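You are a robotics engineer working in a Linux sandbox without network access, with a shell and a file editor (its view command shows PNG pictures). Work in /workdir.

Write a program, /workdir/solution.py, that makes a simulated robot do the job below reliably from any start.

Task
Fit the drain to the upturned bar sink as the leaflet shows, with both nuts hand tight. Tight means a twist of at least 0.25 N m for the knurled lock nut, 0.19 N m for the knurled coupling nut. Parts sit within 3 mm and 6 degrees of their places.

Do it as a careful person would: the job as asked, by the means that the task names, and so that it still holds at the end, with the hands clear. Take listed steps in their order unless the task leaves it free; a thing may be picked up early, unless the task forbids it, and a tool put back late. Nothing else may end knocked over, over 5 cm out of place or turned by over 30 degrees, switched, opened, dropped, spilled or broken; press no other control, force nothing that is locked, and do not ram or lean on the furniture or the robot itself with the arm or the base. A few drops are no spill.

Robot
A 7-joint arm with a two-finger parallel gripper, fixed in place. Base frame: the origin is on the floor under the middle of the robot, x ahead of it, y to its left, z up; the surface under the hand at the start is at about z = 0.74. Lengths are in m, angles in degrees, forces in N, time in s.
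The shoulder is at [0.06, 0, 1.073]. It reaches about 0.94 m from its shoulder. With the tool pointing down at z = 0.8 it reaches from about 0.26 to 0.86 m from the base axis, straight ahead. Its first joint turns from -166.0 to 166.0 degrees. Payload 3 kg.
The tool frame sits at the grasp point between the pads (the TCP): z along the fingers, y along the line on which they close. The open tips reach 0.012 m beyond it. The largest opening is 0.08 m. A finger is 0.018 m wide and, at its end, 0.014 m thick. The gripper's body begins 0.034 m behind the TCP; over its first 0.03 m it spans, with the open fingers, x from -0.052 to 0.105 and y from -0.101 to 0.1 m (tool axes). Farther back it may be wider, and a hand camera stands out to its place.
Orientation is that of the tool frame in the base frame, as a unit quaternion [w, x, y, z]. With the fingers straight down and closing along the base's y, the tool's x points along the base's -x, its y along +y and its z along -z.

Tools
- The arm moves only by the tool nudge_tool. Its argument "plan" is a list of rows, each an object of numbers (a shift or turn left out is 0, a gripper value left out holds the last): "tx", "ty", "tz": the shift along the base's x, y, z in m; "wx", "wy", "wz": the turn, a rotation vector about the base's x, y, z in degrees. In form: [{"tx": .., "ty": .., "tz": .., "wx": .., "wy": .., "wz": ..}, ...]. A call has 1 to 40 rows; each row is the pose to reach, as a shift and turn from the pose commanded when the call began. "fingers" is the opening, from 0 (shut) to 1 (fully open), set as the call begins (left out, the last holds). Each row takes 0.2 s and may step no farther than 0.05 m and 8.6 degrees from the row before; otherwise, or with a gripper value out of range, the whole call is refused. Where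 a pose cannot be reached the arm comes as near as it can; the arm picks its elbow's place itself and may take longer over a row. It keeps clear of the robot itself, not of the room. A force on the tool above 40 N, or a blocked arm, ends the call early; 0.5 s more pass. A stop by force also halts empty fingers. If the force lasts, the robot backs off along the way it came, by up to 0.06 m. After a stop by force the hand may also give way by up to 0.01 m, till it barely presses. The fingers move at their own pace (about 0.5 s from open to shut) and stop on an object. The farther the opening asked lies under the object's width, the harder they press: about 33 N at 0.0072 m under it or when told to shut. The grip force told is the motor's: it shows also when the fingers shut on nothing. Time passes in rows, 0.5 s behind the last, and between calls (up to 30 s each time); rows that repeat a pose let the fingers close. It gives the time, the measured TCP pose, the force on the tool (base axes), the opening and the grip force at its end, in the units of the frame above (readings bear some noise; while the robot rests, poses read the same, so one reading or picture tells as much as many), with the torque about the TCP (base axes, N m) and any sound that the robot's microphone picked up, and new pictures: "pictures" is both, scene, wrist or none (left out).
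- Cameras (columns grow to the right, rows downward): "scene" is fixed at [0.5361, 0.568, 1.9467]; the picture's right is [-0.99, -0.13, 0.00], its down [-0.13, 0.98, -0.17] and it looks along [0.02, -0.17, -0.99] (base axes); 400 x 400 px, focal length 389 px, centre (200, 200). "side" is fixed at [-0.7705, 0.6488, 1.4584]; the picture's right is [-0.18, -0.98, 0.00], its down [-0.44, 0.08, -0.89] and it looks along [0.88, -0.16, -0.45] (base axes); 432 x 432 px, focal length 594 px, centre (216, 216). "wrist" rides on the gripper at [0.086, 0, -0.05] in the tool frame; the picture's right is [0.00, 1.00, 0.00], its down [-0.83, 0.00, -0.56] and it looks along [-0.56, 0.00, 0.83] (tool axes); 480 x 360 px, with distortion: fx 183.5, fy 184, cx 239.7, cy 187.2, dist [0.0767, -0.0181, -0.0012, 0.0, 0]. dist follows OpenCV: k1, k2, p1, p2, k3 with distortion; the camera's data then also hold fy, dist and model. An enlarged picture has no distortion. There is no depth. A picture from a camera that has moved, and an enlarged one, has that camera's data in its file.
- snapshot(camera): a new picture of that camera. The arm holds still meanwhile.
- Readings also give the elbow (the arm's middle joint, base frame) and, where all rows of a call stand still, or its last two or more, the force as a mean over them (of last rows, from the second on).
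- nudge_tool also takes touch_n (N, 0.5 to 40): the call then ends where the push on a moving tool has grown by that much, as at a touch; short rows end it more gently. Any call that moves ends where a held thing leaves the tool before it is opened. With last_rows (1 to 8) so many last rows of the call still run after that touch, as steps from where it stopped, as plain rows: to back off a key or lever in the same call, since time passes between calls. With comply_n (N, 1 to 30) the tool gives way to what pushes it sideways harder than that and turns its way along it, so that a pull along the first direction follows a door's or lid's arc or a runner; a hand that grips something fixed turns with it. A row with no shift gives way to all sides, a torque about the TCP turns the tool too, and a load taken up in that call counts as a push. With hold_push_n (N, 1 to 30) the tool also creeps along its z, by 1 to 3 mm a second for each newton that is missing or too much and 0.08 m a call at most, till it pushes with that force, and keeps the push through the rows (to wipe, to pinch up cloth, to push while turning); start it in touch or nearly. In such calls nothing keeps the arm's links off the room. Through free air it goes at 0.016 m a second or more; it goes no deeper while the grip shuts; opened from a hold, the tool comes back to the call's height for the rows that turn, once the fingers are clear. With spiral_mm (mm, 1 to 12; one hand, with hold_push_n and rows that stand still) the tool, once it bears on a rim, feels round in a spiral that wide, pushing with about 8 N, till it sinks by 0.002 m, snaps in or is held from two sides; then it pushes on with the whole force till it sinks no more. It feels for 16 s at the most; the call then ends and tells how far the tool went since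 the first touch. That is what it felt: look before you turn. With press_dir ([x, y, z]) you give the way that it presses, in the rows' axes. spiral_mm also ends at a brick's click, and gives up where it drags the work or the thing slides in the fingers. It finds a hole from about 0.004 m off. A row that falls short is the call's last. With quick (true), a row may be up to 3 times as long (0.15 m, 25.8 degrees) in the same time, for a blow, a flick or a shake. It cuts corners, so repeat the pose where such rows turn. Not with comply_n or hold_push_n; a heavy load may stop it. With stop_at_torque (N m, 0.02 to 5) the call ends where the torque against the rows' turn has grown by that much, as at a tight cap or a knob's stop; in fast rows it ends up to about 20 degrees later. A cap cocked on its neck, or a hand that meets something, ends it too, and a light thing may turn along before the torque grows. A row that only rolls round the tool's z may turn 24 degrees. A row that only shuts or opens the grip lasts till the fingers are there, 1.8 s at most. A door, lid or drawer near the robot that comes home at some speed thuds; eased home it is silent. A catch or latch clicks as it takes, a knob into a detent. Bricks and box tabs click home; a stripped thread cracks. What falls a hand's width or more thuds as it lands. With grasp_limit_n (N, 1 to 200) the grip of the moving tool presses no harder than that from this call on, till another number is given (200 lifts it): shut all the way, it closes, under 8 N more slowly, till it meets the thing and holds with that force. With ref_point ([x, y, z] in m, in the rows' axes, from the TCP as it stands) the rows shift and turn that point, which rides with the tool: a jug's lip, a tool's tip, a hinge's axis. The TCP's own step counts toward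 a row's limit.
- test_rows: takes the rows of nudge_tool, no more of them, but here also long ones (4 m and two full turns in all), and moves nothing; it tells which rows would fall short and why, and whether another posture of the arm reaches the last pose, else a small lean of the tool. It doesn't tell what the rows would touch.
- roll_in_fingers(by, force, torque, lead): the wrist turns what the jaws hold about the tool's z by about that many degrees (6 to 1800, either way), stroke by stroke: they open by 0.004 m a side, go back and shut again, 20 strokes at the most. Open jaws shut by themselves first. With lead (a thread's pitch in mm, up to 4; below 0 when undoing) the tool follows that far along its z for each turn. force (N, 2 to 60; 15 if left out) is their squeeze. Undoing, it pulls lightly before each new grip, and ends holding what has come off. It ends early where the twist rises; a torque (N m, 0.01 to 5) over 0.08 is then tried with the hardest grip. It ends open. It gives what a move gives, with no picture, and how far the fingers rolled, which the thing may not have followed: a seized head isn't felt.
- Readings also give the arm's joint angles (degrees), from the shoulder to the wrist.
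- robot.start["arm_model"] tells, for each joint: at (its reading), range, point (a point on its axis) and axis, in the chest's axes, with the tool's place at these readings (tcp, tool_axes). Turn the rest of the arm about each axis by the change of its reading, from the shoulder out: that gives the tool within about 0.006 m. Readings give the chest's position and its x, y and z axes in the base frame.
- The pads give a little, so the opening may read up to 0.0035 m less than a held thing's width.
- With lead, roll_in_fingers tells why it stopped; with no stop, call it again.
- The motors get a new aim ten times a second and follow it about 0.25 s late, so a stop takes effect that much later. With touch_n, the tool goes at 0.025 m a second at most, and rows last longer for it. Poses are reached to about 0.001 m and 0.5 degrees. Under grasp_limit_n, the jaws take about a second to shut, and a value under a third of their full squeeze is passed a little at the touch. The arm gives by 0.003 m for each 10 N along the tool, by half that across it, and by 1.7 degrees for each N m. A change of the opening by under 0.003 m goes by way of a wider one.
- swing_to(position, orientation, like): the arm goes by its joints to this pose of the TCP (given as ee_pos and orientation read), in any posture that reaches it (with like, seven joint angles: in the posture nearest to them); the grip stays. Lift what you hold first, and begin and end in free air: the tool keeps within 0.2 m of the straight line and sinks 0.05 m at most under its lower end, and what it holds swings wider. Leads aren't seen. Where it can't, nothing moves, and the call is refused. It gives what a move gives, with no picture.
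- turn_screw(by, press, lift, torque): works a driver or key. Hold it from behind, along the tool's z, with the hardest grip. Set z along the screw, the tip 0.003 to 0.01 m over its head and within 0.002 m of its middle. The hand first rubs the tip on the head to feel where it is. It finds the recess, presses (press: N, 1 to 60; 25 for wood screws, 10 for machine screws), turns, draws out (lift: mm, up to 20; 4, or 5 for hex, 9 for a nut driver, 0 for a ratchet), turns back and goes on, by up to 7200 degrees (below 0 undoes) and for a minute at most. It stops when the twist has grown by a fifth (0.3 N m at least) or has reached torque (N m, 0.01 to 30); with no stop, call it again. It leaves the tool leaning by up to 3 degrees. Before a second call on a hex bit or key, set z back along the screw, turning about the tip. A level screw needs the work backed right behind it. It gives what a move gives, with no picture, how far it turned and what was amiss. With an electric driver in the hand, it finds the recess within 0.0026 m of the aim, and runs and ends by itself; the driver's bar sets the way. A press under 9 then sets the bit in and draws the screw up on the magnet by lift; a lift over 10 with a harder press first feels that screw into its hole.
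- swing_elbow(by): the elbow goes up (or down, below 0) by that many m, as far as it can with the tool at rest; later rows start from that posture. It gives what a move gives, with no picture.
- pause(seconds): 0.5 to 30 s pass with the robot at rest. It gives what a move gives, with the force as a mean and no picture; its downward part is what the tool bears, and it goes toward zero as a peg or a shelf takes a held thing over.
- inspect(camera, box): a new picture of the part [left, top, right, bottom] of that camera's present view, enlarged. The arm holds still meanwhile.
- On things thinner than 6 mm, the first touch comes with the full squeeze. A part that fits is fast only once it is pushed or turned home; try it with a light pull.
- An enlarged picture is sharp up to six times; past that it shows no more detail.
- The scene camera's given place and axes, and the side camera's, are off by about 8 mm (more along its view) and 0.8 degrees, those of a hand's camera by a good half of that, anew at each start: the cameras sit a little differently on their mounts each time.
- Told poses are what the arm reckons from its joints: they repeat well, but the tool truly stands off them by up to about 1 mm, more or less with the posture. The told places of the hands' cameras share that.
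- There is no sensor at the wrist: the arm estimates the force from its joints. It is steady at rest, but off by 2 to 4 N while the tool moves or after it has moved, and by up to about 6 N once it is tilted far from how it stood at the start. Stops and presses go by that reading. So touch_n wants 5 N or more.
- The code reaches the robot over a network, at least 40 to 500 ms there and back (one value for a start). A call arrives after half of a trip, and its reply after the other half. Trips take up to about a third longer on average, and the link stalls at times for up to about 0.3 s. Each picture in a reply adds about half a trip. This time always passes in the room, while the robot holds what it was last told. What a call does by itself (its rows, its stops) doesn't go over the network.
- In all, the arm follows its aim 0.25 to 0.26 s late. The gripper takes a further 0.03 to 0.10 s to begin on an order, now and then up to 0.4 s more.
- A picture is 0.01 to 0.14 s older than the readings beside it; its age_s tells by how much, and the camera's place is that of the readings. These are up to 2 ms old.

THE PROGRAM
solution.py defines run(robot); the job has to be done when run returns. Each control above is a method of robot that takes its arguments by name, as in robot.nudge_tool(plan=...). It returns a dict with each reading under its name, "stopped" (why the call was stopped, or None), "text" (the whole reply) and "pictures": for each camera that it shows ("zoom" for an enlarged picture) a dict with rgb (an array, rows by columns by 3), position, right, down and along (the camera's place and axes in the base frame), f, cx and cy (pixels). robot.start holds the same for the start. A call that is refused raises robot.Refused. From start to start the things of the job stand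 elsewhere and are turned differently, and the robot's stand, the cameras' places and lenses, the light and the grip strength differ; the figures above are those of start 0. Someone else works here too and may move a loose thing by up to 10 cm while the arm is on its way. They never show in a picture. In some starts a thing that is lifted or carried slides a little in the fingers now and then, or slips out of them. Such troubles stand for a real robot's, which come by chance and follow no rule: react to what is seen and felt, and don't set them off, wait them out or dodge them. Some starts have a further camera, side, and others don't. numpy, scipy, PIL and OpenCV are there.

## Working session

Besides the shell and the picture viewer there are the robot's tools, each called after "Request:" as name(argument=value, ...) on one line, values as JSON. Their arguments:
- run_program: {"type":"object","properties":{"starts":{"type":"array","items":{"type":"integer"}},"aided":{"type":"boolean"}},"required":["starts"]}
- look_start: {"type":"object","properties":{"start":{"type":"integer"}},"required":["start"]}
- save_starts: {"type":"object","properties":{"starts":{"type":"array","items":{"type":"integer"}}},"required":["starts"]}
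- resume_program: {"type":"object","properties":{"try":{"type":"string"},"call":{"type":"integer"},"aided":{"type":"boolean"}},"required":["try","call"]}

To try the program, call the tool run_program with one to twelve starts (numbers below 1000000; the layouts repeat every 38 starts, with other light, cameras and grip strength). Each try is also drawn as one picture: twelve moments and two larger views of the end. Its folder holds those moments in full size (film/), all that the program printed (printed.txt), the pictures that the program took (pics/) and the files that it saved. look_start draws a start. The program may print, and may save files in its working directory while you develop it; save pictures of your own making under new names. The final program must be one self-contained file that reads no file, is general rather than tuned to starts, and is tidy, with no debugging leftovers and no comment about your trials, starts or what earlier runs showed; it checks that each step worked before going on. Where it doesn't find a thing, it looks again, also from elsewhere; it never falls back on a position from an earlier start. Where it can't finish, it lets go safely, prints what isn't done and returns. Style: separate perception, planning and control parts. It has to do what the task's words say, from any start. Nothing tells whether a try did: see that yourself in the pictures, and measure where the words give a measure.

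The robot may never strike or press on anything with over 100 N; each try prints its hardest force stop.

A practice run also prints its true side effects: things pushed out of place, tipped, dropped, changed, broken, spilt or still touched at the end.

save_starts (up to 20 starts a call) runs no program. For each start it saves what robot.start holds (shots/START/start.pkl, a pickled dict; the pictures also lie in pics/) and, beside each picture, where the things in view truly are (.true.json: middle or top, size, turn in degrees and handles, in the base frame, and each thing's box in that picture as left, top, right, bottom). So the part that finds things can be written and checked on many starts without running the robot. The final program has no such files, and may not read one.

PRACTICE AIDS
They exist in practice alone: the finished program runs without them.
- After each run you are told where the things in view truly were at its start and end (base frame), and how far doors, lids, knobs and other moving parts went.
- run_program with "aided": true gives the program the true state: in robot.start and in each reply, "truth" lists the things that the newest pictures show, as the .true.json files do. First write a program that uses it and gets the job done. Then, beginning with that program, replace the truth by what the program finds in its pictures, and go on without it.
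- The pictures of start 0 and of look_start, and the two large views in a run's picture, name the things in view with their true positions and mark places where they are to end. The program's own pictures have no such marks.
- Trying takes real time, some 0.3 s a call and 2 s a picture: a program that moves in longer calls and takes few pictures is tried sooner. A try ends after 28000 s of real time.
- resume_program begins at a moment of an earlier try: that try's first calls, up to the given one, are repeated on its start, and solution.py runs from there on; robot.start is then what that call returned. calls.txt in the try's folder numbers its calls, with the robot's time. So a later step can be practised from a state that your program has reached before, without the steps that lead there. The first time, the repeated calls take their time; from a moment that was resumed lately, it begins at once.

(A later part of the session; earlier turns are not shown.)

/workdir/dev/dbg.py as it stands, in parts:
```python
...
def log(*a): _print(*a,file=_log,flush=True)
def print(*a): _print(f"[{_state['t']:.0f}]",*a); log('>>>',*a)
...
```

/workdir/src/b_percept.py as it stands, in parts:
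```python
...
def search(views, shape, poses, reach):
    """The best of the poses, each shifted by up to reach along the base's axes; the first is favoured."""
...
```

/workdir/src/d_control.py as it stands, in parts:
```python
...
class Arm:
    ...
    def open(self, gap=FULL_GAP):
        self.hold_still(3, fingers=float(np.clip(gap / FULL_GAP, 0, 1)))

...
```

```bash
cd /workdir && cat src/b_percept.py
```

```text
# ======================================================================================
# Perception
# ======================================================================================

LEAST_SCORE, FAIR_SCORE, SURE_SCORE = 0.25, 0.38, 0.55


class View:
    """One picture with its camera, and the edges in it.

    mount: how the camera truly stands off its told place, in its own axes.
    screens: (shape, pose) pairs of things that may stand in the way.
    """

    def __init__(self, picture, mount=None, screens=()):
        self.rgb = np.ascontiguousarray(picture["rgb"])
        u, _, vt = np.linalg.svd(np.array([picture["right"], picture["down"], picture["along"]], float).T)
        self.told = Pose(np.array(picture["position"], float), u @ vt)
        self.camera = self.told if mount is None else self.told @ mount
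        self.focal = np.array([picture["f"], picture.get("fy", picture["f"])], float)
        self.centre = np.array([picture["cx"], picture["cy"]], float) - 0.5
        self.dist = np.array(picture.get("dist", np.zeros(5)), float)
        self.size = np.array(self.rgb.shape[1::-1])
        self.screens = list(screens)
        self.tone = cv2.GaussianBlur(np.sqrt(self.rgb.astype(np.float32) + 12) * 20, (0, 0), 0.8)
        self._edges, self._fields = None, {}

    def seen_from(self, camera, screens):
        """The same lens at another place, to tell what it would show."""
        view = copy.copy(self)
        view.camera, view.screens = camera, list(screens)
        return view

    def project(self, points, camera=None):
        q = (camera or self.camera).to_local(points)
        xy = q[..., :2] / np.maximum(q[..., 2:], 1e-3)
        if self.dist.any():
            k1, k2, p1, p2, _ = self.dist
            x, y = xy[..., 0], xy[..., 1]
            r2 = np.minimum(x * x + y * y, 3.5)
            gain = 1 + k1 * r2 + k2 * r2 * r2
            xy = np.stack([x * gain + 2 * p1 * x * y + p2 * (r2 + 2 * x * x),
                           y * gain + 2 * p2 * x * y + p1 * (r2 + 2 * y * y)], axis=-1)
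        return xy * self.focal + self.centre

    def scale(self, point):
        """Pixels to the metre at that point."""
        return self.focal[0] / max(self.camera.to_local(point)[2], 0.02)

    def shows(self, points, margin=3):
        """Which points are in the picture with nothing known before them."""
        xy = self.project(points)
        seen = ((xy > margin) & (xy < self.size - 1 - margin)).all(axis=-1)
        for shape, pose in self.screens:
            seen &= ~shape.hides(pose.to_local(points), pose.to_local(self.camera.p))
        return seen

    def holds(self, part, pose):
        """Whether most of the part is in view."""
        return self.shows(pose.to_world(part.frame())).mean() > 0.7

    def edges(self):
        if self._edges is None:
            self._edges = find_edges(self.tone)
        return self._edges

    def field(self, blur):
        if blur not in self._fields:
            self._fields[blur] = spread_edges(self.edges()[0], blur)
        return self._fields[blur]


def sample(image, xy):
    """The image's values at the pixels xy, an array of any shape."""
    points = np.asarray(xy, np.float32).reshape(-1, 2)
    padded = np.resize(points, (max(1, -(-len(points) // 1024)), 1024, 2))
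    values = cv2.remap(image, padded, None, cv2.INTER_LINEAR, borderMode=cv2.BORDER_CONSTANT)
    return values.reshape((-1,) + image.shape[2:])[:len(points)].reshape(np.shape(xy)[:-1] + image.shape[2:])


def find_edges(tone):
    """Thin colour edges as (cos, sin) of twice their normal's angle, and the level of the grain."""
    gx = cv2.Sobel(tone, cv2.CV_32F, 1, 0, scale=1 / 8)
    gy = cv2.Sobel(tone, cv2.CV_32F, 0, 1, scale=1 / 8)
    double = np.dstack([(gx * gx - gy * gy).sum(axis=2), 2 * (gx * gy).sum(axis=2)])
    power = np.linalg.norm(double, axis=2)
    strength = np.sqrt(power)
    grain = max(float(np.percentile(strength[strength > 0], 40)), 0.6) if strength.any() else 1.0
    angle = np.arctan2(double[..., 1], double[..., 0]) / 2
    across = np.dstack([np.cos(angle), np.sin(angle)])
    grid = np.dstack(np.meshgrid(*(np.arange(n, dtype=np.float32) for n in tone.shape[1::-1])))
    ridge = (strength >= sample(strength, grid + across)) & (strength > sample(strength, grid - across))
    weight = ridge * power / (power + (3.5 * grain) ** 2) * np.abs(across).max(axis=2).clip(0.75, 1)
    return (double / (power[..., None] + 1e-9) * weight[..., None]).astype(np.float32), grain


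def spread_edges(edges, blur):
    """Edges blurred so that one clear line still reads about 1 along its middle."""
    field = cv2.GaussianBlur(edges, (0, 0), blur) * np.float32(blur * np.sqrt(2 * np.pi))
    return field / np.maximum(1, np.linalg.norm(field, axis=2, keepdims=True))


def visible_outline(view, shape, pose, step):
    """The edge points that the view should show (shape's frame), their pixels and their normals."""
    eye = pose.to_local(view.camera.p)
    points, tangents = shape.outline(eye, step)
    keep = view.shows(pose.to_world(points))
    keep[keep] = ~shape.hides(points[keep], eye)
    points, tangents = points[keep], tangents[keep]
    xy = view.project(pose.to_world(points))
    along = view.project(pose.to_world(points + 0.2 * MM * tangents)) - xy
    keep = np.linalg.norm(along, axis=1) > 0.25 * 0.2 * MM * view.scale(pose.p)
    return points[keep], xy[keep], unit(along[keep]) @ np.array([[0, 1], [-1, 0]])


def agreement(views, shape, pose, shifts, tolerance, step=2.5 * MM, crosswise=False):
    """How well the pictures' edges bear the shape out (0 to 1) at each shift from the pose.

    crosswise: only those edges count that run across the main direction, which no straight lines can mimic.
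    """
    total, count = np.zeros(len(shifts)), 0
    for view in views:
        points, _, normals = visible_outline(view, shape, pose, step)
        wanted = np.c_[normals[:, 0] ** 2 - normals[:, 1] ** 2, 2 * normals[:, 0] * normals[:, 1]]
        if crosswise:
            across = wanted @ unit(wanted.sum(axis=0)) < 0.3
            points, wanted = points[across], wanted[across]
        if len(points) == 0:
            continue
        field = view.field(max(0.8, round(tolerance * view.scale(pose.p) * 2) / 2))
        xy = view.project(pose.to_world(points)[None] + shifts[:, None])
        total += (sample(field, xy) * wanted).sum(axis=(1, 2))
        count += len(points)
    return total / max(count, 25)


def search(views, shape, poses, reach):
    """The best of the poses, each shifted by up to reach along the base's axes; the first is favoured."""
    step = max(0.8 * MM, max(reach) / 8, 0.8 / max(v.scale(poses[0].p) for v in views))
    best = (-1.0, poses[0])
    for pose in poses:
        shifts = lattice(reach, step)
        scores = agreement(views, shape, pose, shifts, 0.5 * step, 4 * MM) * (1.08 if pose is poses[0] else 1)
        if scores.max() > best[0]:
            best = (float(scores.max()), pose.shifted(shifts[scores.argmax()]))
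    pose = best[1]
    shifts = lattice(np.minimum(reach, 1.4 * step), step / 3)
    scores = agreement(views, shape, pose, shifts, 0.2 * step)
    return pose.shifted(shifts[scores.argmax()])


def match_edges(view, shape, pose, window, step=1.5 * MM):
    """Pairs the shape's outline with edges within window pixels: points, pixels found, normals."""
    points, xy, normals = visible_outline(view, shape, pose, step)
    offsets = np.arange(-window - 1.5, window + 1.6, 0.5)
    line = xy[:, None] + offsets[:, None] * normals[:, None]
    side = normals[:, None, ::-1] * [1, -1]
    profile = (sample(view.tone, line + side) + sample(view.tone, line) + sample(view.tone, line - side)) / 3
    slope = np.linalg.norm(profile[:, 2:] - profile[:, :-2], axis=2)
    before, here, after = slope[:, :-2], slope[:, 1:-1], slope[:, 2:]
    offsets = offsets[2:-2]
    peak = (here > before) & (here >= after) & (here > 2.5 * view.edges()[1])
    merit = peak * np.sqrt(here) * np.exp(-(offsets / window) ** 2)
    rows, best = np.arange(len(points)), merit.argmax(axis=1)
    a, b, c = before[rows, best], here[rows, best], after[rows, best]
    keep = merit[rows, best] > 0
    found = xy + (offsets[best] + 0.25 * (a - c) / np.minimum(a - 2 * b + c, -1e-6))[:, None] * normals
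    return points[keep], found[keep], normals[keep]


def edge_gaps(view, pose, match, camera=None):
    points, found, normals = match
    return ((view.project(pose.to_world(points), camera) - found) * normals).sum(axis=1)


def refine(views, shape, pose, give, windows=(3, 2, 1.5)):
    """Fits the pose to the edges. give: the play of its shift (mm) and turn (degrees) in its own axes."""
    give = np.array(give, float)

    def moved(x):
        return pose @ Pose(x[:3] * give[:3] * MM, turn(x[3:] * give[3:]))

    x = np.zeros(6)
    for window in windows:
        matches = [match_edges(view, shape, moved(x), window) for view in views]
        x = least_squares(lambda y: np.concatenate([edge_gaps(v, moved(y), m) for v, m in zip(views, matches)] + [y]),
                          x, loss="soft_l1", f_scale=0.5, max_nfev=15).x
    return moved(x)


def fit_score(view, shape, pose, crosswise=False):
    return float(agreement([view], shape, pose, np.zeros((1, 3)), 0.3 * MM, 1.5 * MM, crosswise)[0])


def likeness(view, shape, pose):
    """How well the colour at that place suits the part (0 to 1). A lying tube mirrors all and has none of its own."""
    if shape is TAILPIECE and has_toppled(shape, pose):
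        return 1.0
    points, wanted = shape.swatch(pose.to_local(view.camera.p))
    points = pose.to_world(points)
    points = points[view.shows(points)]
    if len(points) < 5:
        return 0.0
    red, green, blue = np.log(sample(view.rgb, view.project(points)) + 8.0).mean(axis=0)
    tint = np.array([red - green, green - blue, green - np.log(np.median(view.rgb[::4, ::4]) + 8)])
    unlike = np.linalg.norm((tint - wanted) / [0.09, 0.12, 0.25])
    return float(np.exp(-0.5 * max(0.0, unlike - 1.3) ** 2))


@dataclass
class Sighting:
    shape: object
    pose: Pose
    fit: float
    colour: float = 1.0

    @property
    def score(self):
        return self.fit * (0.3 + 0.7 * self.colour)


def score_of(sighting):
    return sighting.score


def leaning(pose, angles, directions=8):
    """The pose, and the same tipped by each of the angles in several directions."""
    return [pose] + [pose @ Pose(np.zeros(3), turn(angle * heading(360 * k / directions)))
                     for angle in angles for k in range(directions)]


def examine(view, part, poses, reach):
    """Fits a part to the picture, beginning from the best of the poses. From afar, its height and tilt stay."""
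    pose = search([view], part, poses, reach)
    give = (4, 4, 4, 8, 8, 0) if view.scale(pose.p) * MM > 2.2 else (4, 4, 0.3, 0.5, 0.5, 0)
    pose = refine([view], part, pose, give, (4, 2.5, 1.5))
    return Sighting(part, pose, fit_score(view, part, pose), likeness(view, part, pose))


def examine_both_ways(view, part, poses, reach):
    """The same for a part that may lie the other way round."""
    seen = examine(view, part, poses, reach)
    if part in WIDE_RINGS:
        return seen
    other = examine(view, part, [seen.pose @ Pose(np.zeros(3), turn([180, 0, 0]))], [3 * MM] * 3)
    return max(seen, other, key=lambda sighting: sighting.fit)


def examine_held(view, part, poses, reach):
    """The same for a part right before the camera, where an edge is soon taken for its neighbour.

    Each pose is tried, and the one that accounts for most of the picture's edges is taken.
    """
    def support(pose):
        length = len(visible_outline(view, part, pose, 1.5 * MM)[0])
        return (fit_score(view, part, pose) + fit_score(view, part, pose, crosswise=True)) * length ** 0.35

    best = max((refine([view], part, search([view], part, [pose], reach), (4, 4, 4, 8, 8, 0), (9, 7, 5, 4, 3, 2, 1.5))
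                for pose in poses), key=support)
    return Sighting(part, best, fit_score(view, part, best))


def spot_part(view, part, floor, tile, ground):
    """Where a part may stand near the floor, a list of points with tile between them, on the ground's height."""
    peaks = []
    for point in floor:
        pose = upright(point + part.height / 2 * UP)
        step = max(2 * MM, 1.6 / view.scale(pose.p))
        shifts = lattice((0.6 * tile, 0.6 * tile, 0), step)
        scores = agreement([view], part, pose, shifts, 0.6 * step, 5 * MM)
        peaks.append((scores.max(), pose.shifted(shifts[scores.argmax()])))
    peaks = [(score * (0.3 + 0.7 * likeness(view, part, pose)), pose) for score, pose in peaks
             if score > 0.12 and view.holds(part, pose)]
    return [examine(view, part, rests(view, part, pose, ground), (8 * MM, 8 * MM, 0)) for pose in best_few(peaks, 3)]


def best_few(peaks, count):
    """The best poses of the (score, pose) pairs, without those that are much the same as a better one."""
    kept = []
    for score, pose in sorted(peaks, key=lambda peak: -peak[0]):
        if score > 0.1 and len(kept) < count and not any(alike(pose, other) for other in kept):
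            kept.append(pose)
    return kept


def rests(view, part, pose, ground):
    """How a part that shows at the pose may truly rest: on the ground there, tipped over an edge, or on rails."""
    sight = (view.camera.p - pose.p) / (view.camera.p - pose.p)[2]
    pose = pose.shifted((ground(pose.p) + part.depth(pose.axis) - pose.p[2]) * sight)
    poses = [pose] + [pose.shifted(RAILS_HEIGHT * sight)] * (part in THIN_RINGS)
    heights = ground(pose.to_world(part.frame(5 * MM)))
    if np.ptp(heights) > 5 * MM and part is not TAILPIECE:
        poses += leaning(pose.shifted((heights.max() - ground(pose.p)) * sight), [15])
    return poses


def stances(part):
    """Turns that point the part's axis in all directions."""
    step = 10 if part is TAILPIECE else 15
    return [turn(tip * heading(yaw)) for tip in range(0, 91 if part in WIDE_RINGS else 181, step)
            for yaw in np.linspace(0, 360, max(1, round(360 / step * np.sin(np.radians(tip)))), endpoint=False)]


def study(views, part, place, reach):
    """Fits a part that may lie in any way to pictures from two sides. What it rests on is within reach of the place."""
    shifts, peaks = lattice(reach, 3 * MM), []
    for stance in stances(part):
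        pose = Pose(place + part.depth(stance[:, 2]) * UP, stance)
        scores = agreement(views, part, pose, shifts, 2 * MM, 5 * MM)
        peaks.append((scores.max(), pose.shifted(shifts[scores.argmax()])))
    sightings = [Sighting(part, upright(place), 0.0)]
    for pose in best_few(peaks, 8):
        pose = search(views, part, leaning(pose, [5], 6), (8 * MM, 8 * MM, 12 * MM))
        pose = refine(views, part, pose, (4, 4, 4, 8, 8, 0), (6, 4, 2.5, 1.5))
        fit = min(max(fit_score(view, part, pose, crosswise=True) for view in views),
                  *(fit_score(view, part, pose) for view in views))
        sightings.append(Sighting(part, pose, fit, max(likeness(view, part, pose) for view in views)))
    return max(sightings, key=score_of)


def novelties(before, now, was, points):
    """Where a view has edges that an earlier one lacks, as (amount, point) pairs.

    points: a square grid on the ground. was: where these lay when the earlier picture was taken.
    """
    slopes, shown = [], True
    for view, grid in ((before, was), (now, points)):
        slopes.append(np.linalg.norm(np.gradient(sample(view.tone, view.project(grid)), axis=(0, 1)), axis=(0, 3)))
        shown &= view.shows(grid.reshape(-1, 3)).reshape(grid.shape[:2])
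    fresh = (slopes[1] - 1.3 * cv2.dilate(slopes[0], np.ones((5, 5)))) / (3 * now.edges()[1]) - 0.5
    amount = cv2.GaussianBlur(fresh.clip(0, 1) * shown, (0, 0), 15)
    peaks = (amount == cv2.dilate(amount, np.ones((41, 41)))) & (amount > 0.025)
    return list(zip(amount[peaks], points[peaks]))


def alike(a, b):
    return np.linalg.norm(a.p - b.p) < 15 * MM and angle_between(a.axis, b.axis) < 25


def clash(a, b):
    """Whether two sightings cannot both be true."""
    return a.shape is b.shape or apart(a.pose.p, b.pose.p) < 0.6 * (a.shape.radius + b.shape.radius)


def spot_sink(view, places, tile):
    """Finds the sink by the pads on its bottom, near one of the places (of the spud's mouth)."""
    step = 7 * MM
    shifts = lattice((tile / 2, tile / 2, 0), step)
    peaks = []
    for place in places:
        for yaw in np.arange(0, 180, 7.5):
            pose = Pose(place, turn(yaw * UP))
            scores = agreement([view], SINK, pose, shifts, 0.5 * step, 7 * MM)
            peaks.append((scores.max(), pose.shifted(shifts[scores.argmax()])))
    best = [pose for _, pose in sorted(peaks, key=lambda peak: -peak[0])[:4]]
    return max((examine_sink(view, pose, (half - 3, half, half + 3), 8 * MM) for pose in best for half in (0, 180)),
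               key=score_of, default=Sighting(SINK, None, 0.0))


def examine_sink(view, pose, angles, reach):
    """Fits the sink to the picture, beginning from the pose turned by the best of the angles."""
    pose = search([view], SINK, [pose.turned(turn(a * UP), pose.p) for a in angles], (reach, reach, 0))
    pose = refine([view], SINK, pose, (3, 3, 1.5, 0, 0, 2))
    return Sighting(SINK, pose, fit_score(view, SINK, pose))


def calibrate(views, sink):
    """Fits the hand camera's mount and the sink's pose to pictures taken from several sides.

    Returns the mount, the sink's pose and the median misfit in pixels.
    """
    seen = []
    for view in views:
        pose = search([view], SINK, [sink.turned(turn(a * UP), sink.p) for a in (-2, 0, 2)], [14 * MM] * 3)
        seen.append(refine([view], SINK, pose, (5, 5, 5, 1.5, 1.5, 2), (5, 3, 2)))

    def unpack(x):
        return Pose(x[:3] * MM, turn(x[3:6])), Pose(sink.p + x[6:9] * MM, turn(x[9] * UP) @ sink.R)

    def gaps(x):
        mount, pose = unpack(x)
        return np.concatenate([edge_gaps(v, pose, m, v.told @ mount) for v, m in zip(views, matches)]
                              + [x[:3] / 10, x[3:6]])

    x = np.zeros(10)
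    for window in (2, 3, 2):
        matches = [match_edges(view, SINK, pose, window) for view, pose in zip(views, seen)]
        x = least_squares(gaps, x, loss="soft_l1", f_scale=0.5).x
        mount, pose = unpack(x)
        seen = [pose] * len(views)
        for view in views:
            view.camera = view.told @ mount
    return mount, pose, float(np.median(np.abs(gaps(x))))
```

```bash
cd /workdir && python3 dev/mont.py /tmp/m.jpg 4 0.7 runs/051_start101/d018_confirm.jpg runs/051_start101/d022_confirm.jpg runs/051_start101/d031_look_at_seat.jpg runs/051_start101/d032_look_at_seat.jpg; sed -n 1,366p src/a_shapes.py | grep -n -i "tint\|swatch" ; cat dev/dbg.py
```

```text
134:    tint: its colour, as the logarithms of red to green, green to blue and green to the surroundings.
138:    def __init__(self, name, tint, section, rims, walls=()):
139:        self.name, self.tint = name, np.array(tint)
165:    def swatch(self, eye):
166:        """Points on the faces that the eye (own frame) sees, and the tint that they have."""
170:        return points[~self.hides(points, eye)], self.tint
204:    MOUTH_TINT = np.array([0.15, 0.18, -0.9])
206:    def swatch(self, eye):
209:            return super().swatch(eye)
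211:        return np.array(points), self.MOUTH_TINT
235:def ring(name, tint, inner, outer, height):
237:    return Lathe(name, tint, corners, corners)


# ---- debugging harness (development only) ----
import pickle as _pk, time as _time, traceback as _tb
np.set_printoptions(precision=1,suppress=True,linewidth=200)
_STD=('t','ee_pos','orientation','contact_force','moment','finger_gap','gripper_force','joint angles','elbow','chest position','chest axes',"joints allow a turn about the tool's z of",'mean force','stops so far')
_log=open('log.txt','w'); _T={}; _state=dict(t=0,n=0,fitter=None); _print=print
def log(*a): _print(*a,file=_log,flush=True)
def print(*a): _print(f"[{_state['t']:.0f}]",*a); log('>>>',*a)
def _note(r):
    for t in r.get('truth',[]) or []: _T[t['name']]=t
_read=Arm.read
def _r(self,reply): _read(self,reply); self.reply=reply; _state['t']=reply['t']
Arm.read=_r
_call=Arm.call
def _traced(self,tool,**a):
    try: _call(self,tool,**a)
    finally:
        r=self.reply
        o={k:(round(v,3) if isinstance(v,float) else v) for k,v in a.items() if k not in('plan','position','orientation','like')}
        log(f"   [{r['t']:.0f}] {tool[:5]} n{len(a.get('plan',[]))} {o or ''} p{np.round(self.pose.p*1000,1)} F{np.array(r['contact_force'])} Mz{r['moment'][2]} g{self.gap*1000:.1f}/{r['gripper_force']} j3 {self.joints[2]:.0f}",' | '.join(x[:90] for x in r['text'].split('\n') if x.split(':')[0] not in _STD))
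Arm.call=_traced
def show(view,items,tag=''):
    im=view.rgb[...,::-1].copy()
    for shape,pose in items:
        for p in visible_outline(view,shape,pose,2*MM)[1]: cv2.circle(im,tuple(np.round(p*8).astype(int)),5,(0,255,0),-1,cv2.LINE_AA,3)
    _state['n']+=1; cv2.imwrite(f"d{_state['n']:03d}_{tag}.jpg",im); return _state['n']
def _desc(s):
    t=_T.get(s.shape.name); p=s.pose.p
    e='' if t is None else f" err{(p-t['centre']-(0.079*UP if s.shape is SINK else 0))*1000} ttilt {t.get('tilt')}"
    return f"{s.shape.name} fit {s.fit:.2f} col {s.colour:.2f} p{p*1000} tilt {angle_between(s.pose.axis,UP):.1f}{e}"
_depth=[0]
def _wrap(name,many):
    f=globals()[name]
    def g(view,*a,**k):
        _depth[0]+=1; t=_time.time()
        try: r=f(view,*a,**k)
        finally: _depth[0]-=1
        if _depth[0]==0:
            L=r if many else [r]; who=_tb.extract_stack()[-2].name; who=_tb.extract_stack()[-3].name if who in('look_at','<genexpr>') else who.strip('<>')
            n=show(view,[(s.shape,s.pose) for s in L],who)
            log(f"  #{n} {who} {_time.time()-t:.1f}s scale {view.scale(L[0].pose.p)*MM if L else 0:.1f}:",('\n      ' if many else '').join(['']+[_desc(s) for s in L]))
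        return r
    globals()[name]=g
for _n,_m in (('examine_both_ways',0),('examine',0),('examine_held',0),('spot_sink',0),('examine_sink',0)): _wrap(_n,_m)
def _meth(cls,name,fmt):
    f=getattr(cls,name)
    def g(self,*a,**k):
        t=_time.time(); r=f(self,*a,**k); log(f"  {name} {_time.time()-t:.1f}s",fmt(self,r,*a)); return r
    setattr(cls,name,g)
_meth(Planner,'grasp',lambda s,r,*a:f"polar {s.polar(r.pose)*[1000,1,1000,1,1,1]} open {r.opening*1000:.0f} body {s.clearance([r.pose],BODY_POINTS)*1000:.0f}")
_meth(Planner,'placing',lambda s,r,*a:f"polar {s.polar(Pose(s.scene.sink.p,r))[3:]}")
_meth(Fitter,'try_twist',lambda s,r,*a:f"TWIST {r:.2f} yaw {[_T[n]['yaw'] for n in (s.part.name,'bar sink') if n in _T]}")
_meth(Fitter,'check_hold',lambda s,r,*a:f"held {s.held.p*1000} {s.held.axis*57.3}")
_meth(Fitter,'lower',lambda s,r,*a:f"{r} foot {s.scene.foot(s.part,s.arm.pose@s.held)*1000:.1f}")
_meth(Fitter,'measure_sink',lambda s,r,*a:f"mount {s.eye.mount.p*1000} {rotvec_of(s.eye.mount.R)} sink {s.scene.sink.p*1000}")
_sp=spot_part
def spot_part(view,*a):
    _depth[0]+=1; t=_time.time()
    try: r=_sp(view,*a)
    finally: _depth[0]-=1
    L=[s for s in r if s.score>LEAST_SCORE]
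    if L: log(f"  spot {_time.time()-t:.1f}s sc {view.scale(L[0].pose.p)*MM:.1f}",'; '.join(f"{s.shape.name[-8:]} {s.fit:.2f}/{s.colour:.1f} {s.pose.p*1000} T{angle_between(s.pose.axis,UP):.0f}" for s in L))
    return r
Fitter.look_at.__defaults__=(examine,)
_meth(Planner,'setting_up',lambda s,r,*a:f"polar {s.polar(r)*[1000,1,1000,1,1,1]} tilt {tilt(a[1],r@a[2]):.0f}")
_meth(Planner,'shoving',lambda s,r,*a:f"polar {s.polar(r[1])*[1000,1,1000,1,1,1]} slide {(r[-1].p-r[1].p)*1000}")
_meth(Fitter,'scan',lambda s,r,*a:"SCAN "+'; '.join(f"{p.name[-8:]} {x.score:.2f}" for p,x in s.scene.loose.items()))
_study=study
def study(views,part,place,reach):
    t=_time.time(); r=_study(views,part,place,reach); n=[show(v,[(part,r.pose)],'study') for v in views]
    _pk.dump(dict(views=[(v.rgb,v.camera.p,v.camera.R,v.focal,v.centre) for v in views],part=part.name,place=place,truth=_T.get(part.name)),open(f'study{n[0]:03d}.pkl','wb'))
    log(f"  #{n} STUDY {_time.time()-t:.1f}s at {place*1000} scale {views[0].scale(place)*MM:.1f}",_desc(r)); return r
_nov=novelties
def novelties(before,now,was,points):
    r=_nov(before,now,was,points); _state['n']+=1
    A,B=[sample(v.rgb,v.project(g)) for v,g in((before,was),(now,points))]
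    sh=(before.shows(was.reshape(-1,3))&now.shows(points.reshape(-1,3))).reshape(points.shape[:2])
    _pk.dump(dict(A=sample(before.tone,before.project(was)),B=sample(now.tone,now.project(points)),shown=sh,grain=now.edges()[1],points=points.astype('float32'),truth=_T.get(_state['fitter'].part.name)),open(f"nov{_state['n']:03d}.pkl",'wb'))
    cv2.imwrite(f"d{_state['n']:03d}_nov.jpg",np.hstack([A,B*np.where(sh,1,.5)[...,None]])[...,::-1].astype('uint8'))
    log(f"  #{_state['n']} NOV",'; '.join(f"{a*1000:.0f} {p*1000}" for a,p in sorted(r,key=lambda x:-x[0])[:6])); return r
_init=Fitter.__init__
def _i(self,robot): _state['fitter']=self; _init(self,robot)
Fitter.__init__=_i
_run=run
def run(robot):
    _note(robot.start)
    for tool in ('snapshot','inspect'):
        def wrapf(f):
            def g(**a):
                r=f(**a); _note(r); return r
            return g
        setattr(robot,tool,wrapf(getattr(robot,tool)))
    t=_time.time()
    try: _run(robot)
    except Exception: log(_tb.format_exc()); raise
    finally: log('real time',_time.time()-t)
```

View /tmp/m.jpg

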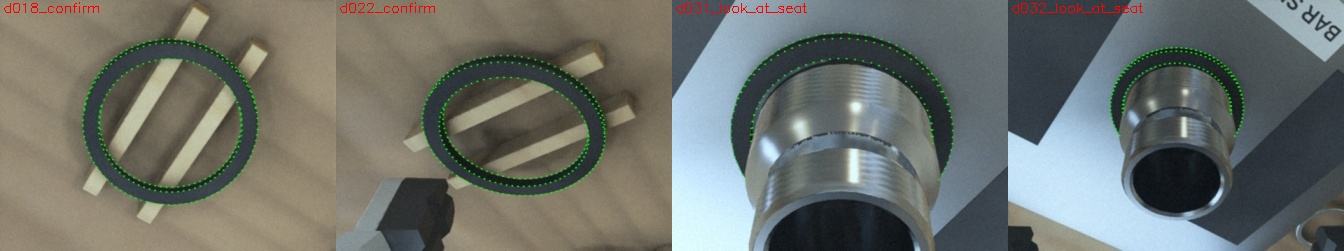

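```bash
cd /workdir && cat > /tmp/c1.py <<'E'
import re,glob,collections,numpy as np
D=collections.defaultdict(lambda:collections.defaultdict(list))
for f in sorted(glob.glob('runs/0[345]*_start*/log.txt')):
    run=f.split('/')[1]
    if int(run[:3])<37: continue
    for l in open(f):
        m=re.search(r'#\d+ (look_at_seat|confirm) [\d.]+s scale ([\d.]+): (.*) fit ([\d.]+) col ([\d.]+)',l)
        if m and float(m[4])>0.5: D[(m[1],m[3])][run].append((float(m[4]),float(m[5])))
for k in sorted(D):
    v=[(np.median([c for f,c in x]),np.median([f for f,c in x]),r) for r,x in D[k].items()]
    v.sort()
    print(k,len(v),' '.join(f"{r[4:].replace('start','')}:{c:.2f}/{f:.2f}" for c,f,r in v[:6]), 'minfit',np.round(sorted(f for c,f,r in v)[:4],2))
E
python3 /tmp/c1.py; sed -n 125,262p src/a_shapes.py
```

```text
('confirm', 'chrome tailpiece') 63 86:0.89/0.62 68:0.90/0.64 82:0.95/0.64 90:0.96/0.64 84:0.98/0.72 103:0.98/0.68 minfit [0.54 0.57 0.58 0.58]
('confirm', 'fibre friction ring') 65 63:0.91/0.77 99:0.96/0.67 39:0.99/0.83 86:1.00/0.59 86:1.00/0.65 101:1.00/0.66 minfit [0.59 0.64 0.66 0.66]
('confirm', 'flanged washer') 64 101:0.97/0.75 86:1.00/0.73 86:1.00/0.74 50:1.00/0.75 86:1.00/0.75 86:1.00/0.75 minfit [0.74 0.74 0.75 0.75]
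('confirm', 'knurled coupling nut') 64 101:0.91/0.63 85:0.98/0.69 99:1.00/0.61 63:1.00/0.64 50:1.00/0.66 86:1.00/0.67 minfit [0.62 0.63 0.64 0.66]
('confirm', 'knurled lock nut') 65 86:0.36/0.64 86:0.40/0.63 86:0.40/0.64 86:0.45/0.63 68:0.65/0.65 72:0.66/0.68 minfit [0.56 0.58 0.59 0.6 ]
('confirm', 'pressure ring') 65 75:0.68/0.68 93:0.88/0.64 101:0.96/0.61 86:0.99/0.57 86:1.00/0.54 86:1.00/0.54 minfit [0.54 0.54 0.57 0.59]
('confirm', 'rubber gasket') 66 101:0.72/0.69 86:0.86/0.55 86:0.91/0.59 81:0.91/0.79 86:0.96/0.56 86:0.96/0.56 minfit [0.55 0.56 0.56 0.56]
('confirm', 'wooden holder') 58 75:0.92/0.61 93:0.97/0.52 85:0.98/0.56 86:1.00/0.51 108:1.00/0.52 78:1.00/0.52 minfit [0.51 0.52 0.52 0.52]
('look_at_seat', 'chrome tailpiece') 57 105:0.61/0.63 79:0.66/0.66 82:0.77/0.65 91:0.78/0.58 107:0.81/0.60 90:0.82/0.64 minfit [0.55 0.56 0.57 0.57]
('look_at_seat', 'fibre friction ring') 58 75:0.93/0.70 81:0.97/0.70 93:0.97/0.74 104:0.98/0.79 110:0.98/0.79 107:1.00/0.61 minfit [0.62 0.62 0.62 0.63]
('look_at_seat', 'flanged washer') 57 99:1.00/0.79 40:1.00/0.81 44:1.00/0.81 52:1.00/0.81 78:1.00/0.81 89:1.00/0.82 minfit [0.79 0.81 0.81 0.81]
('look_at_seat', 'knurled coupling nut') 57 91:0.99/0.59 78:0.99/0.60 44:1.00/0.58 52:1.00/0.60 79:1.00/0.60 57:1.00/0.62 minfit [0.58 0.59 0.6  0.6 ]
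('look_at_seat', 'knurled lock nut') 57 91:0.99/0.61 111:0.99/0.69 75:0.99/0.73 52:1.00/0.60 78:1.00/0.61 90:1.00/0.61 minfit [0.6  0.61 0.61 0.61]
('look_at_seat', 'pressure ring') 58 81:0.73/0.76 91:0.94/0.62 105:0.97/0.84 52:1.00/0.73 99:1.00/0.73 88:1.00/0.73 minfit [0.62 0.73 0.73 0.73]
('look_at_seat', 'rubber gasket') 64 86:0.04/0.51 101:0.41/0.61 81:0.54/0.66 91:0.85/0.65 105:0.91/0.67 107:0.91/0.74 minfit [0.51 0.55 0.56 0.57]
# ======================================================================================
# Shapes
# ======================================================================================

class Lathe:
    """A round thing. Its frame sits in its middle, with z along its axis.

    section: the corners of its cross-section as (radius, height over its foot) in mm.
    rims: those corners that show as edges. walls: (radius, from, to) of long outer walls.
    tint: its colour, as the logarithms of red to green, green to blue and green to the surroundings.
    """
    CELL = 0.25 * MM

    def __init__(self, name, tint, section, rims, walls=()):
        self.name, self.tint = name, np.array(tint)
        section = np.array(section, float) * MM
        self.radius, self.height = section.max(axis=0)
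        self.bore = section[:, 0].min()
        self.section = section - [0, self.height / 2]
        self.rims = np.array(rims, float) * MM - [0, self.height / 2]
        self.walls = [np.array(w) * MM - [0, self.height / 2, self.height / 2] for w in walls]
        self.solid = np.zeros((int(self.height / self.CELL) + 2, int(self.radius / self.CELL) + 2), np.uint8)
        cv2.fillPoly(self.solid, [np.round(section / self.CELL).astype(np.int32)], 1)
        self.solid = cv2.erode(self.solid, np.ones((3, 3), np.uint8), borderValue=0)

    def outline(self, eye, step):
        """Points on the edges and their directions, for an eye in the thing's own frame."""
        points, tangents = [], []
        for r, z in self.rims:
            a = np.linspace(0, 2 * np.pi, max(12, int(2 * np.pi * r / step)), endpoint=False)
            points.append(np.c_[r * np.cos(a), r * np.sin(a), np.full(len(a), z)])
            tangents.append(np.c_[-np.sin(a), np.cos(a), 0 * a])
        for r, low, high in self.walls:
            spread = np.degrees(np.arccos(min(1.0, r / (np.hypot(*eye[:2]) + 1e-9))))
            for side in (-spread, spread) if spread > 20 else ():
                z = np.arange(low, high, 1.6 * step)
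                points.append(r * heading(azimuth(eye) + side) + z[:, None] * UP)
                tangents.append(np.tile(UP, (len(z), 1)))
        return np.vstack(points), np.vstack(tangents)

    def swatch(self, eye):
        """Points on the faces that the eye (own frame) sees, and the tint that they have."""
        middles = [a + share * (b - a) for a, b in zip(self.section, np.roll(self.section, -1, axis=0))
                   for share in (0.35, 0.65) if np.linalg.norm(b - a) > 2.5 * MM]
        points = np.array([r * heading(a) + z * UP for r, z in middles for a in range(0, 360, 15)])
        return points[~self.hides(points, eye)], self.tint

    def hides(self, points, eye):
        """Which of the points (own frame) the thing hides from the eye."""
        way = unit(eye - points)
        size = np.hypot(self.radius, self.height / 2)
        nearest = -(points * way).sum(axis=1, keepdims=True)
        along = nearest + np.arange(-size, size, 0.7 * MM)
        q = points[:, None] + along[..., None] * way[:, None]
        row = np.round((q[..., 2] + self.height / 2) / self.CELL).astype(int)
        col = np.round(np.hypot(q[..., 0], q[..., 1]) / self.CELL).astype(int)
        inside = self.solid[row.clip(0, self.solid.shape[0] - 1), col.clip(0, self.solid.shape[1] - 1)]
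        return ((inside > 0) & (along > 0.5 * MM)).any(axis=1)

    def extent(self, cosine):
        """How far it reaches from its middle in a direction that makes that cosine with its axis."""
        return float((self.section @ [np.sqrt(max(0.0, 1 - cosine ** 2)), cosine]).max())

    def depth(self, axis):
        """How far its lowest point lies under its middle when its axis points that way."""
        return self.extent(-axis[2])

    def frame(self, margin=0.0):
        """Points round the thing, that far outside it."""
        return np.array([(self.radius + margin) * heading(a) + side * (self.height + margin) / 2 * UP
                         for a in range(0, 360, 20) for side in (-1, 1)])

    def distance(self, points):
        radius = self.walls[0][0] if self.walls else self.radius
        return outside(np.hypot(points[:, 0], points[:, 1]) - radius, np.abs(points[:, 2]) - self.height / 2)


class Tube(Lathe):
    """A chrome tube. Its wall mirrors what is round it, so it is told by its dark mouth where that shows."""
    MOUTH_TINT = np.array([0.15, 0.18, -0.9])

    def swatch(self, eye):
        end = np.sign(eye[2]) * self.height / 2 * UP
        if angle_between(eye - end, end) > 60:
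            return super().swatch(eye)
        points = [end + share * self.bore * heading(a) for share in (0.35, 0.7) for a in range(0, 360, 30)]
        return np.array(points), self.MOUTH_TINT


class Block:
    """A box between two corners."""

    def __init__(self, low, high):
        self.low, self.high = np.minimum(low, high), np.maximum(low, high)

    def hides(self, points, eye):
        way = eye - points + 1e-12
        a, b = (self.low - points) / way, (self.high - points) / way
        enter, leave = np.minimum(a, b).max(axis=1), np.maximum(a, b).min(axis=1)
        return (enter < leave) & (leave > 0) & (enter < 1)

    def distance(self, points):
        return outside(*np.maximum(self.low - points, points - self.high).T)

    def surface(self, step):
        axes = [np.linspace(a, b, int(np.ceil((b - a) / step)) + 1) for a, b in zip(self.low, self.high)]
        grid = np.stack(np.meshgrid(*axes), axis=-1).reshape(-1, 3)
        return grid[((grid == self.low) | (grid == self.high)).any(axis=1)]


def ring(name, tint, inner, outer, height):
    corners = [(inner, 0), (outer, 0), (outer, height), (inner, height)]
    return Lathe(name, tint, corners, corners)


GASKET = ring("rubber gasket", (0.1, 0.07, -0.75), 23.8, 29, 3.5)
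FIBRE_RING = ring("fibre friction ring", (0.58, 0.13, -0.25), 23.8, 29, 1.9)
PRESSURE_RING = Lathe("pressure ring", (0.08, 0.08, 0.08),
                      [(23.8, 0), (29, 0), (29, 9), (24.8, 9), (23.8, 8)],
                      [(23.8, 0), (29, 0), (29, 9), (24.8, 9), (23.8, 8)])
LOCK_NUT = Lathe("knurled lock nut", (0.23, 0.48, -0.15),
                 [(23.6, 0), (28.5, 0), (28.5, 12.2), (28, 13), (23.6, 13)],
                 [(23.6, 0.4), (28.4, 0), (28.1, 13), (23.6, 13)])
WASHER = Lathe("flanged washer", (0.05, 0.08, 0.15),
               [(11.4, 0), (13.6, 0), (14.4, 1), (14.4, 8), (18, 8), (18, 9.8), (13.8, 9.8), (13.8, 16.5),
                (12.8, 18), (11.4, 18)],
               [(11.4, 0), (13.6, 0), (18, 8), (18, 9.6), (12.8, 18), (11.4, 18)])
TAILPIECE = Tube("chrome tailpiece", (0.14, 0.15, -0.2),
                 [(14.4, 0), (17.8, 0), (17.8, 1.5), (15.9, 1.5), (15.9, 90), (14.4, 90)],
                 [(14.4, 0), (17.8, 0), (17.8, 1.5), (15.9, 90), (14.4, 90)], walls=[(15.9, 5, 87)])
COUPLING_NUT = Lathe("knurled coupling nut", (0.05, 0.06, 0.25),
                     [(19.5, 0), (24.2, 0), (24.2, 15), (23.7, 16), (16.65, 16), (16.65, 13), (19.5, 13)],
                     [(19.5, 0), (24.0, 0), (23.8, 16), (16.65, 16), (16.65, 13)])
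HOLDER = ring("wooden holder", (0.17, 0.24, 0.12), 15.5, 25, 6)
RAILS_HEIGHT = 8 * MM
RAILS = Block([-14 * MM, -38 * MM, 0], [14 * MM, 38 * MM, RAILS_HEIGHT])
THIN_RINGS = (GASKET, FIBRE_RING)
WIDE_RINGS = (GASKET, FIBRE_RING, PRESSURE_RING, LOCK_NUT)
```

```bash
cd /workdir && cat dev/t22.py; cat dev/lib.py; cat dev/ed.py; ls runs/051_start101/pics | head; ls runs/051_start101/pics | wc -l
```

```text
from lib import *
import re,glob,json,pickle
num=lambda s:np.array([float(x) for x in s.split()])
out=[]
for d in sorted(glob.glob('/workdir/runs/03[1-8]_start*')):
    try: L=open(d+'/log.txt').read().split('\n')
    except: continue
    zs=sorted(glob.glob(d+'/pics/*_zoom.png'))
    if not zs: continue
    small=np.array([cv2.resize(cv2.imread(z),(48,36),interpolation=cv2.INTER_AREA) for z in zs]).astype(float)
    j=json.load(open(d+'/pics/000_wrist.json')); 
    mount=None; gap=0; prev=None
    for i,l in enumerate(L):
        m=re.search(r'measure_sink.*mount \[([^\]]*)\] \[([^\]]*)\]',l)
        if m: mount=Pose(num(m.group(1))*MM,turn(num(m.group(2))))
        m=re.search(r'^   \[\d+\] nudge.* p\[([^\]]*)\].* g([\d.]+)/',l)
        if m: gap=float(m.group(2))*MM; hp=num(m.group(1))*MM
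        m=re.search(r'#(\d+) check_hold.*: (.*) fit (\S+) col (\S+) p\[([^\]]*)\] tilt (\S+)',l)
        if m and mount is not None:
            h=re.search(r'held \[([^\]]*)\] \[([^\]]*)\]',L[i+1])
            if not h: continue
            im=cv2.resize(cv2.imread(d+f'/d{int(m.group(1)):03d}_check_hold.jpg'),(48,36),interpolation=cv2.INTER_AREA)
            e=np.abs(small-im).mean(axis=(1,2,3)); k=e.argmin()
            out.append(dict(run=d.split('/')[-1],n=int(m.group(1)),file=zs[k],err=e[k],mount=(mount.p,mount.R),gap=gap,hp=hp,part=m.group(2),fit=float(m.group(3)),held=(num(h.group(1))*MM,unit(num(h.group(2))))))
pickle.dump(out,open('/tmp/holds.pkl','wb'))
import collections
print(collections.Counter(o['part'] for o in out), max(o['err'] for o in out))
for p in PARTS: print(p.name,np.percentile([o['fit'] for o in out if o['part']==p.name],[0,10,25,50,75,100]).round(2))
import sys,glob,pickle,json,os
sys.path.insert(0,'/workdir/dev')
from mont import mont
for _f in sorted(glob.glob('/workdir/src/*.py')): exec(compile(open(_f).read(),_f,'exec'))
np.set_printoptions(precision=4,suppress=True,linewidth=200)
def draw(view,items,scale=1):
    im=cv2.resize(view.rgb[...,::-1],None,fx=scale,fy=scale,interpolation=cv2.INTER_CUBIC)
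    for shape,pose in items:
        for p in visible_outline(view,shape,pose,2*MM)[1]: cv2.circle(im,tuple(np.round(((p+.5)*scale-.5)*8).astype(int)),5,(0,255,0),-1,cv2.LINE_AA,3)
    return im
def loadpic(path):
    j=json.load(open(path[:-4]+'.json')); j['rgb']=cv2.imread(path)[...,::-1].copy(); return j
def truth_of(s):
    t={}
    for f in glob.glob(f'/workdir/shots/{s}/pics/*.true.json'):
        for x in json.load(open(f))['things']: t[x['name']]=x
    if 'bar sink' not in t: t['bar sink']=dict(centre=list(np.array(t['rubber gasket']['centre'][:2])+[0.2263,-0.1273])+[0.828],yaw=-45)
    return t
def sink_of(s): return Pose(np.array([*truth_of(s)['bar sink']['centre'][:2],0.907]),turn(-45*UP))
def start_of(s): return pickle.load(open(f'/workdir/shots/{s}/start.pkl','rb'))
def load_data(s):
    d=pickle.load(open(f'/workdir/runs/018_start{s}/data.pkl','rb'))
    d['mount']=Pose(*d['mount']); d['sink']=Pose(*d['sink']); return d
DS=[1,5,10,11,13,17,25,32,3,22,29,36]
def sub(path, old, new, count=1):
    s=open(path).read()
    assert s.count(old)>=1, (path, old[:60])
    open(path,'w').write(s.replace(old,new,count))
def cut(path, start, end, new):
    s=open(path).read()
    a=s.index(start); b=s.index(end,a)
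    open(path,'w').write(s[:a]+new+s[b:])
A,P,C,D,J=['/workdir/src/'+n for n in ('a_shapes.py','b_percept.py','c_plan.py','d_control.py','e_job.py')]
000_scene.json
000_scene.png
000_side.json
000_side.png
000_wrist.json
000_wrist.png
001_wrist.json
001_wrist.png
002_scene.json
002_scene.png
898
```

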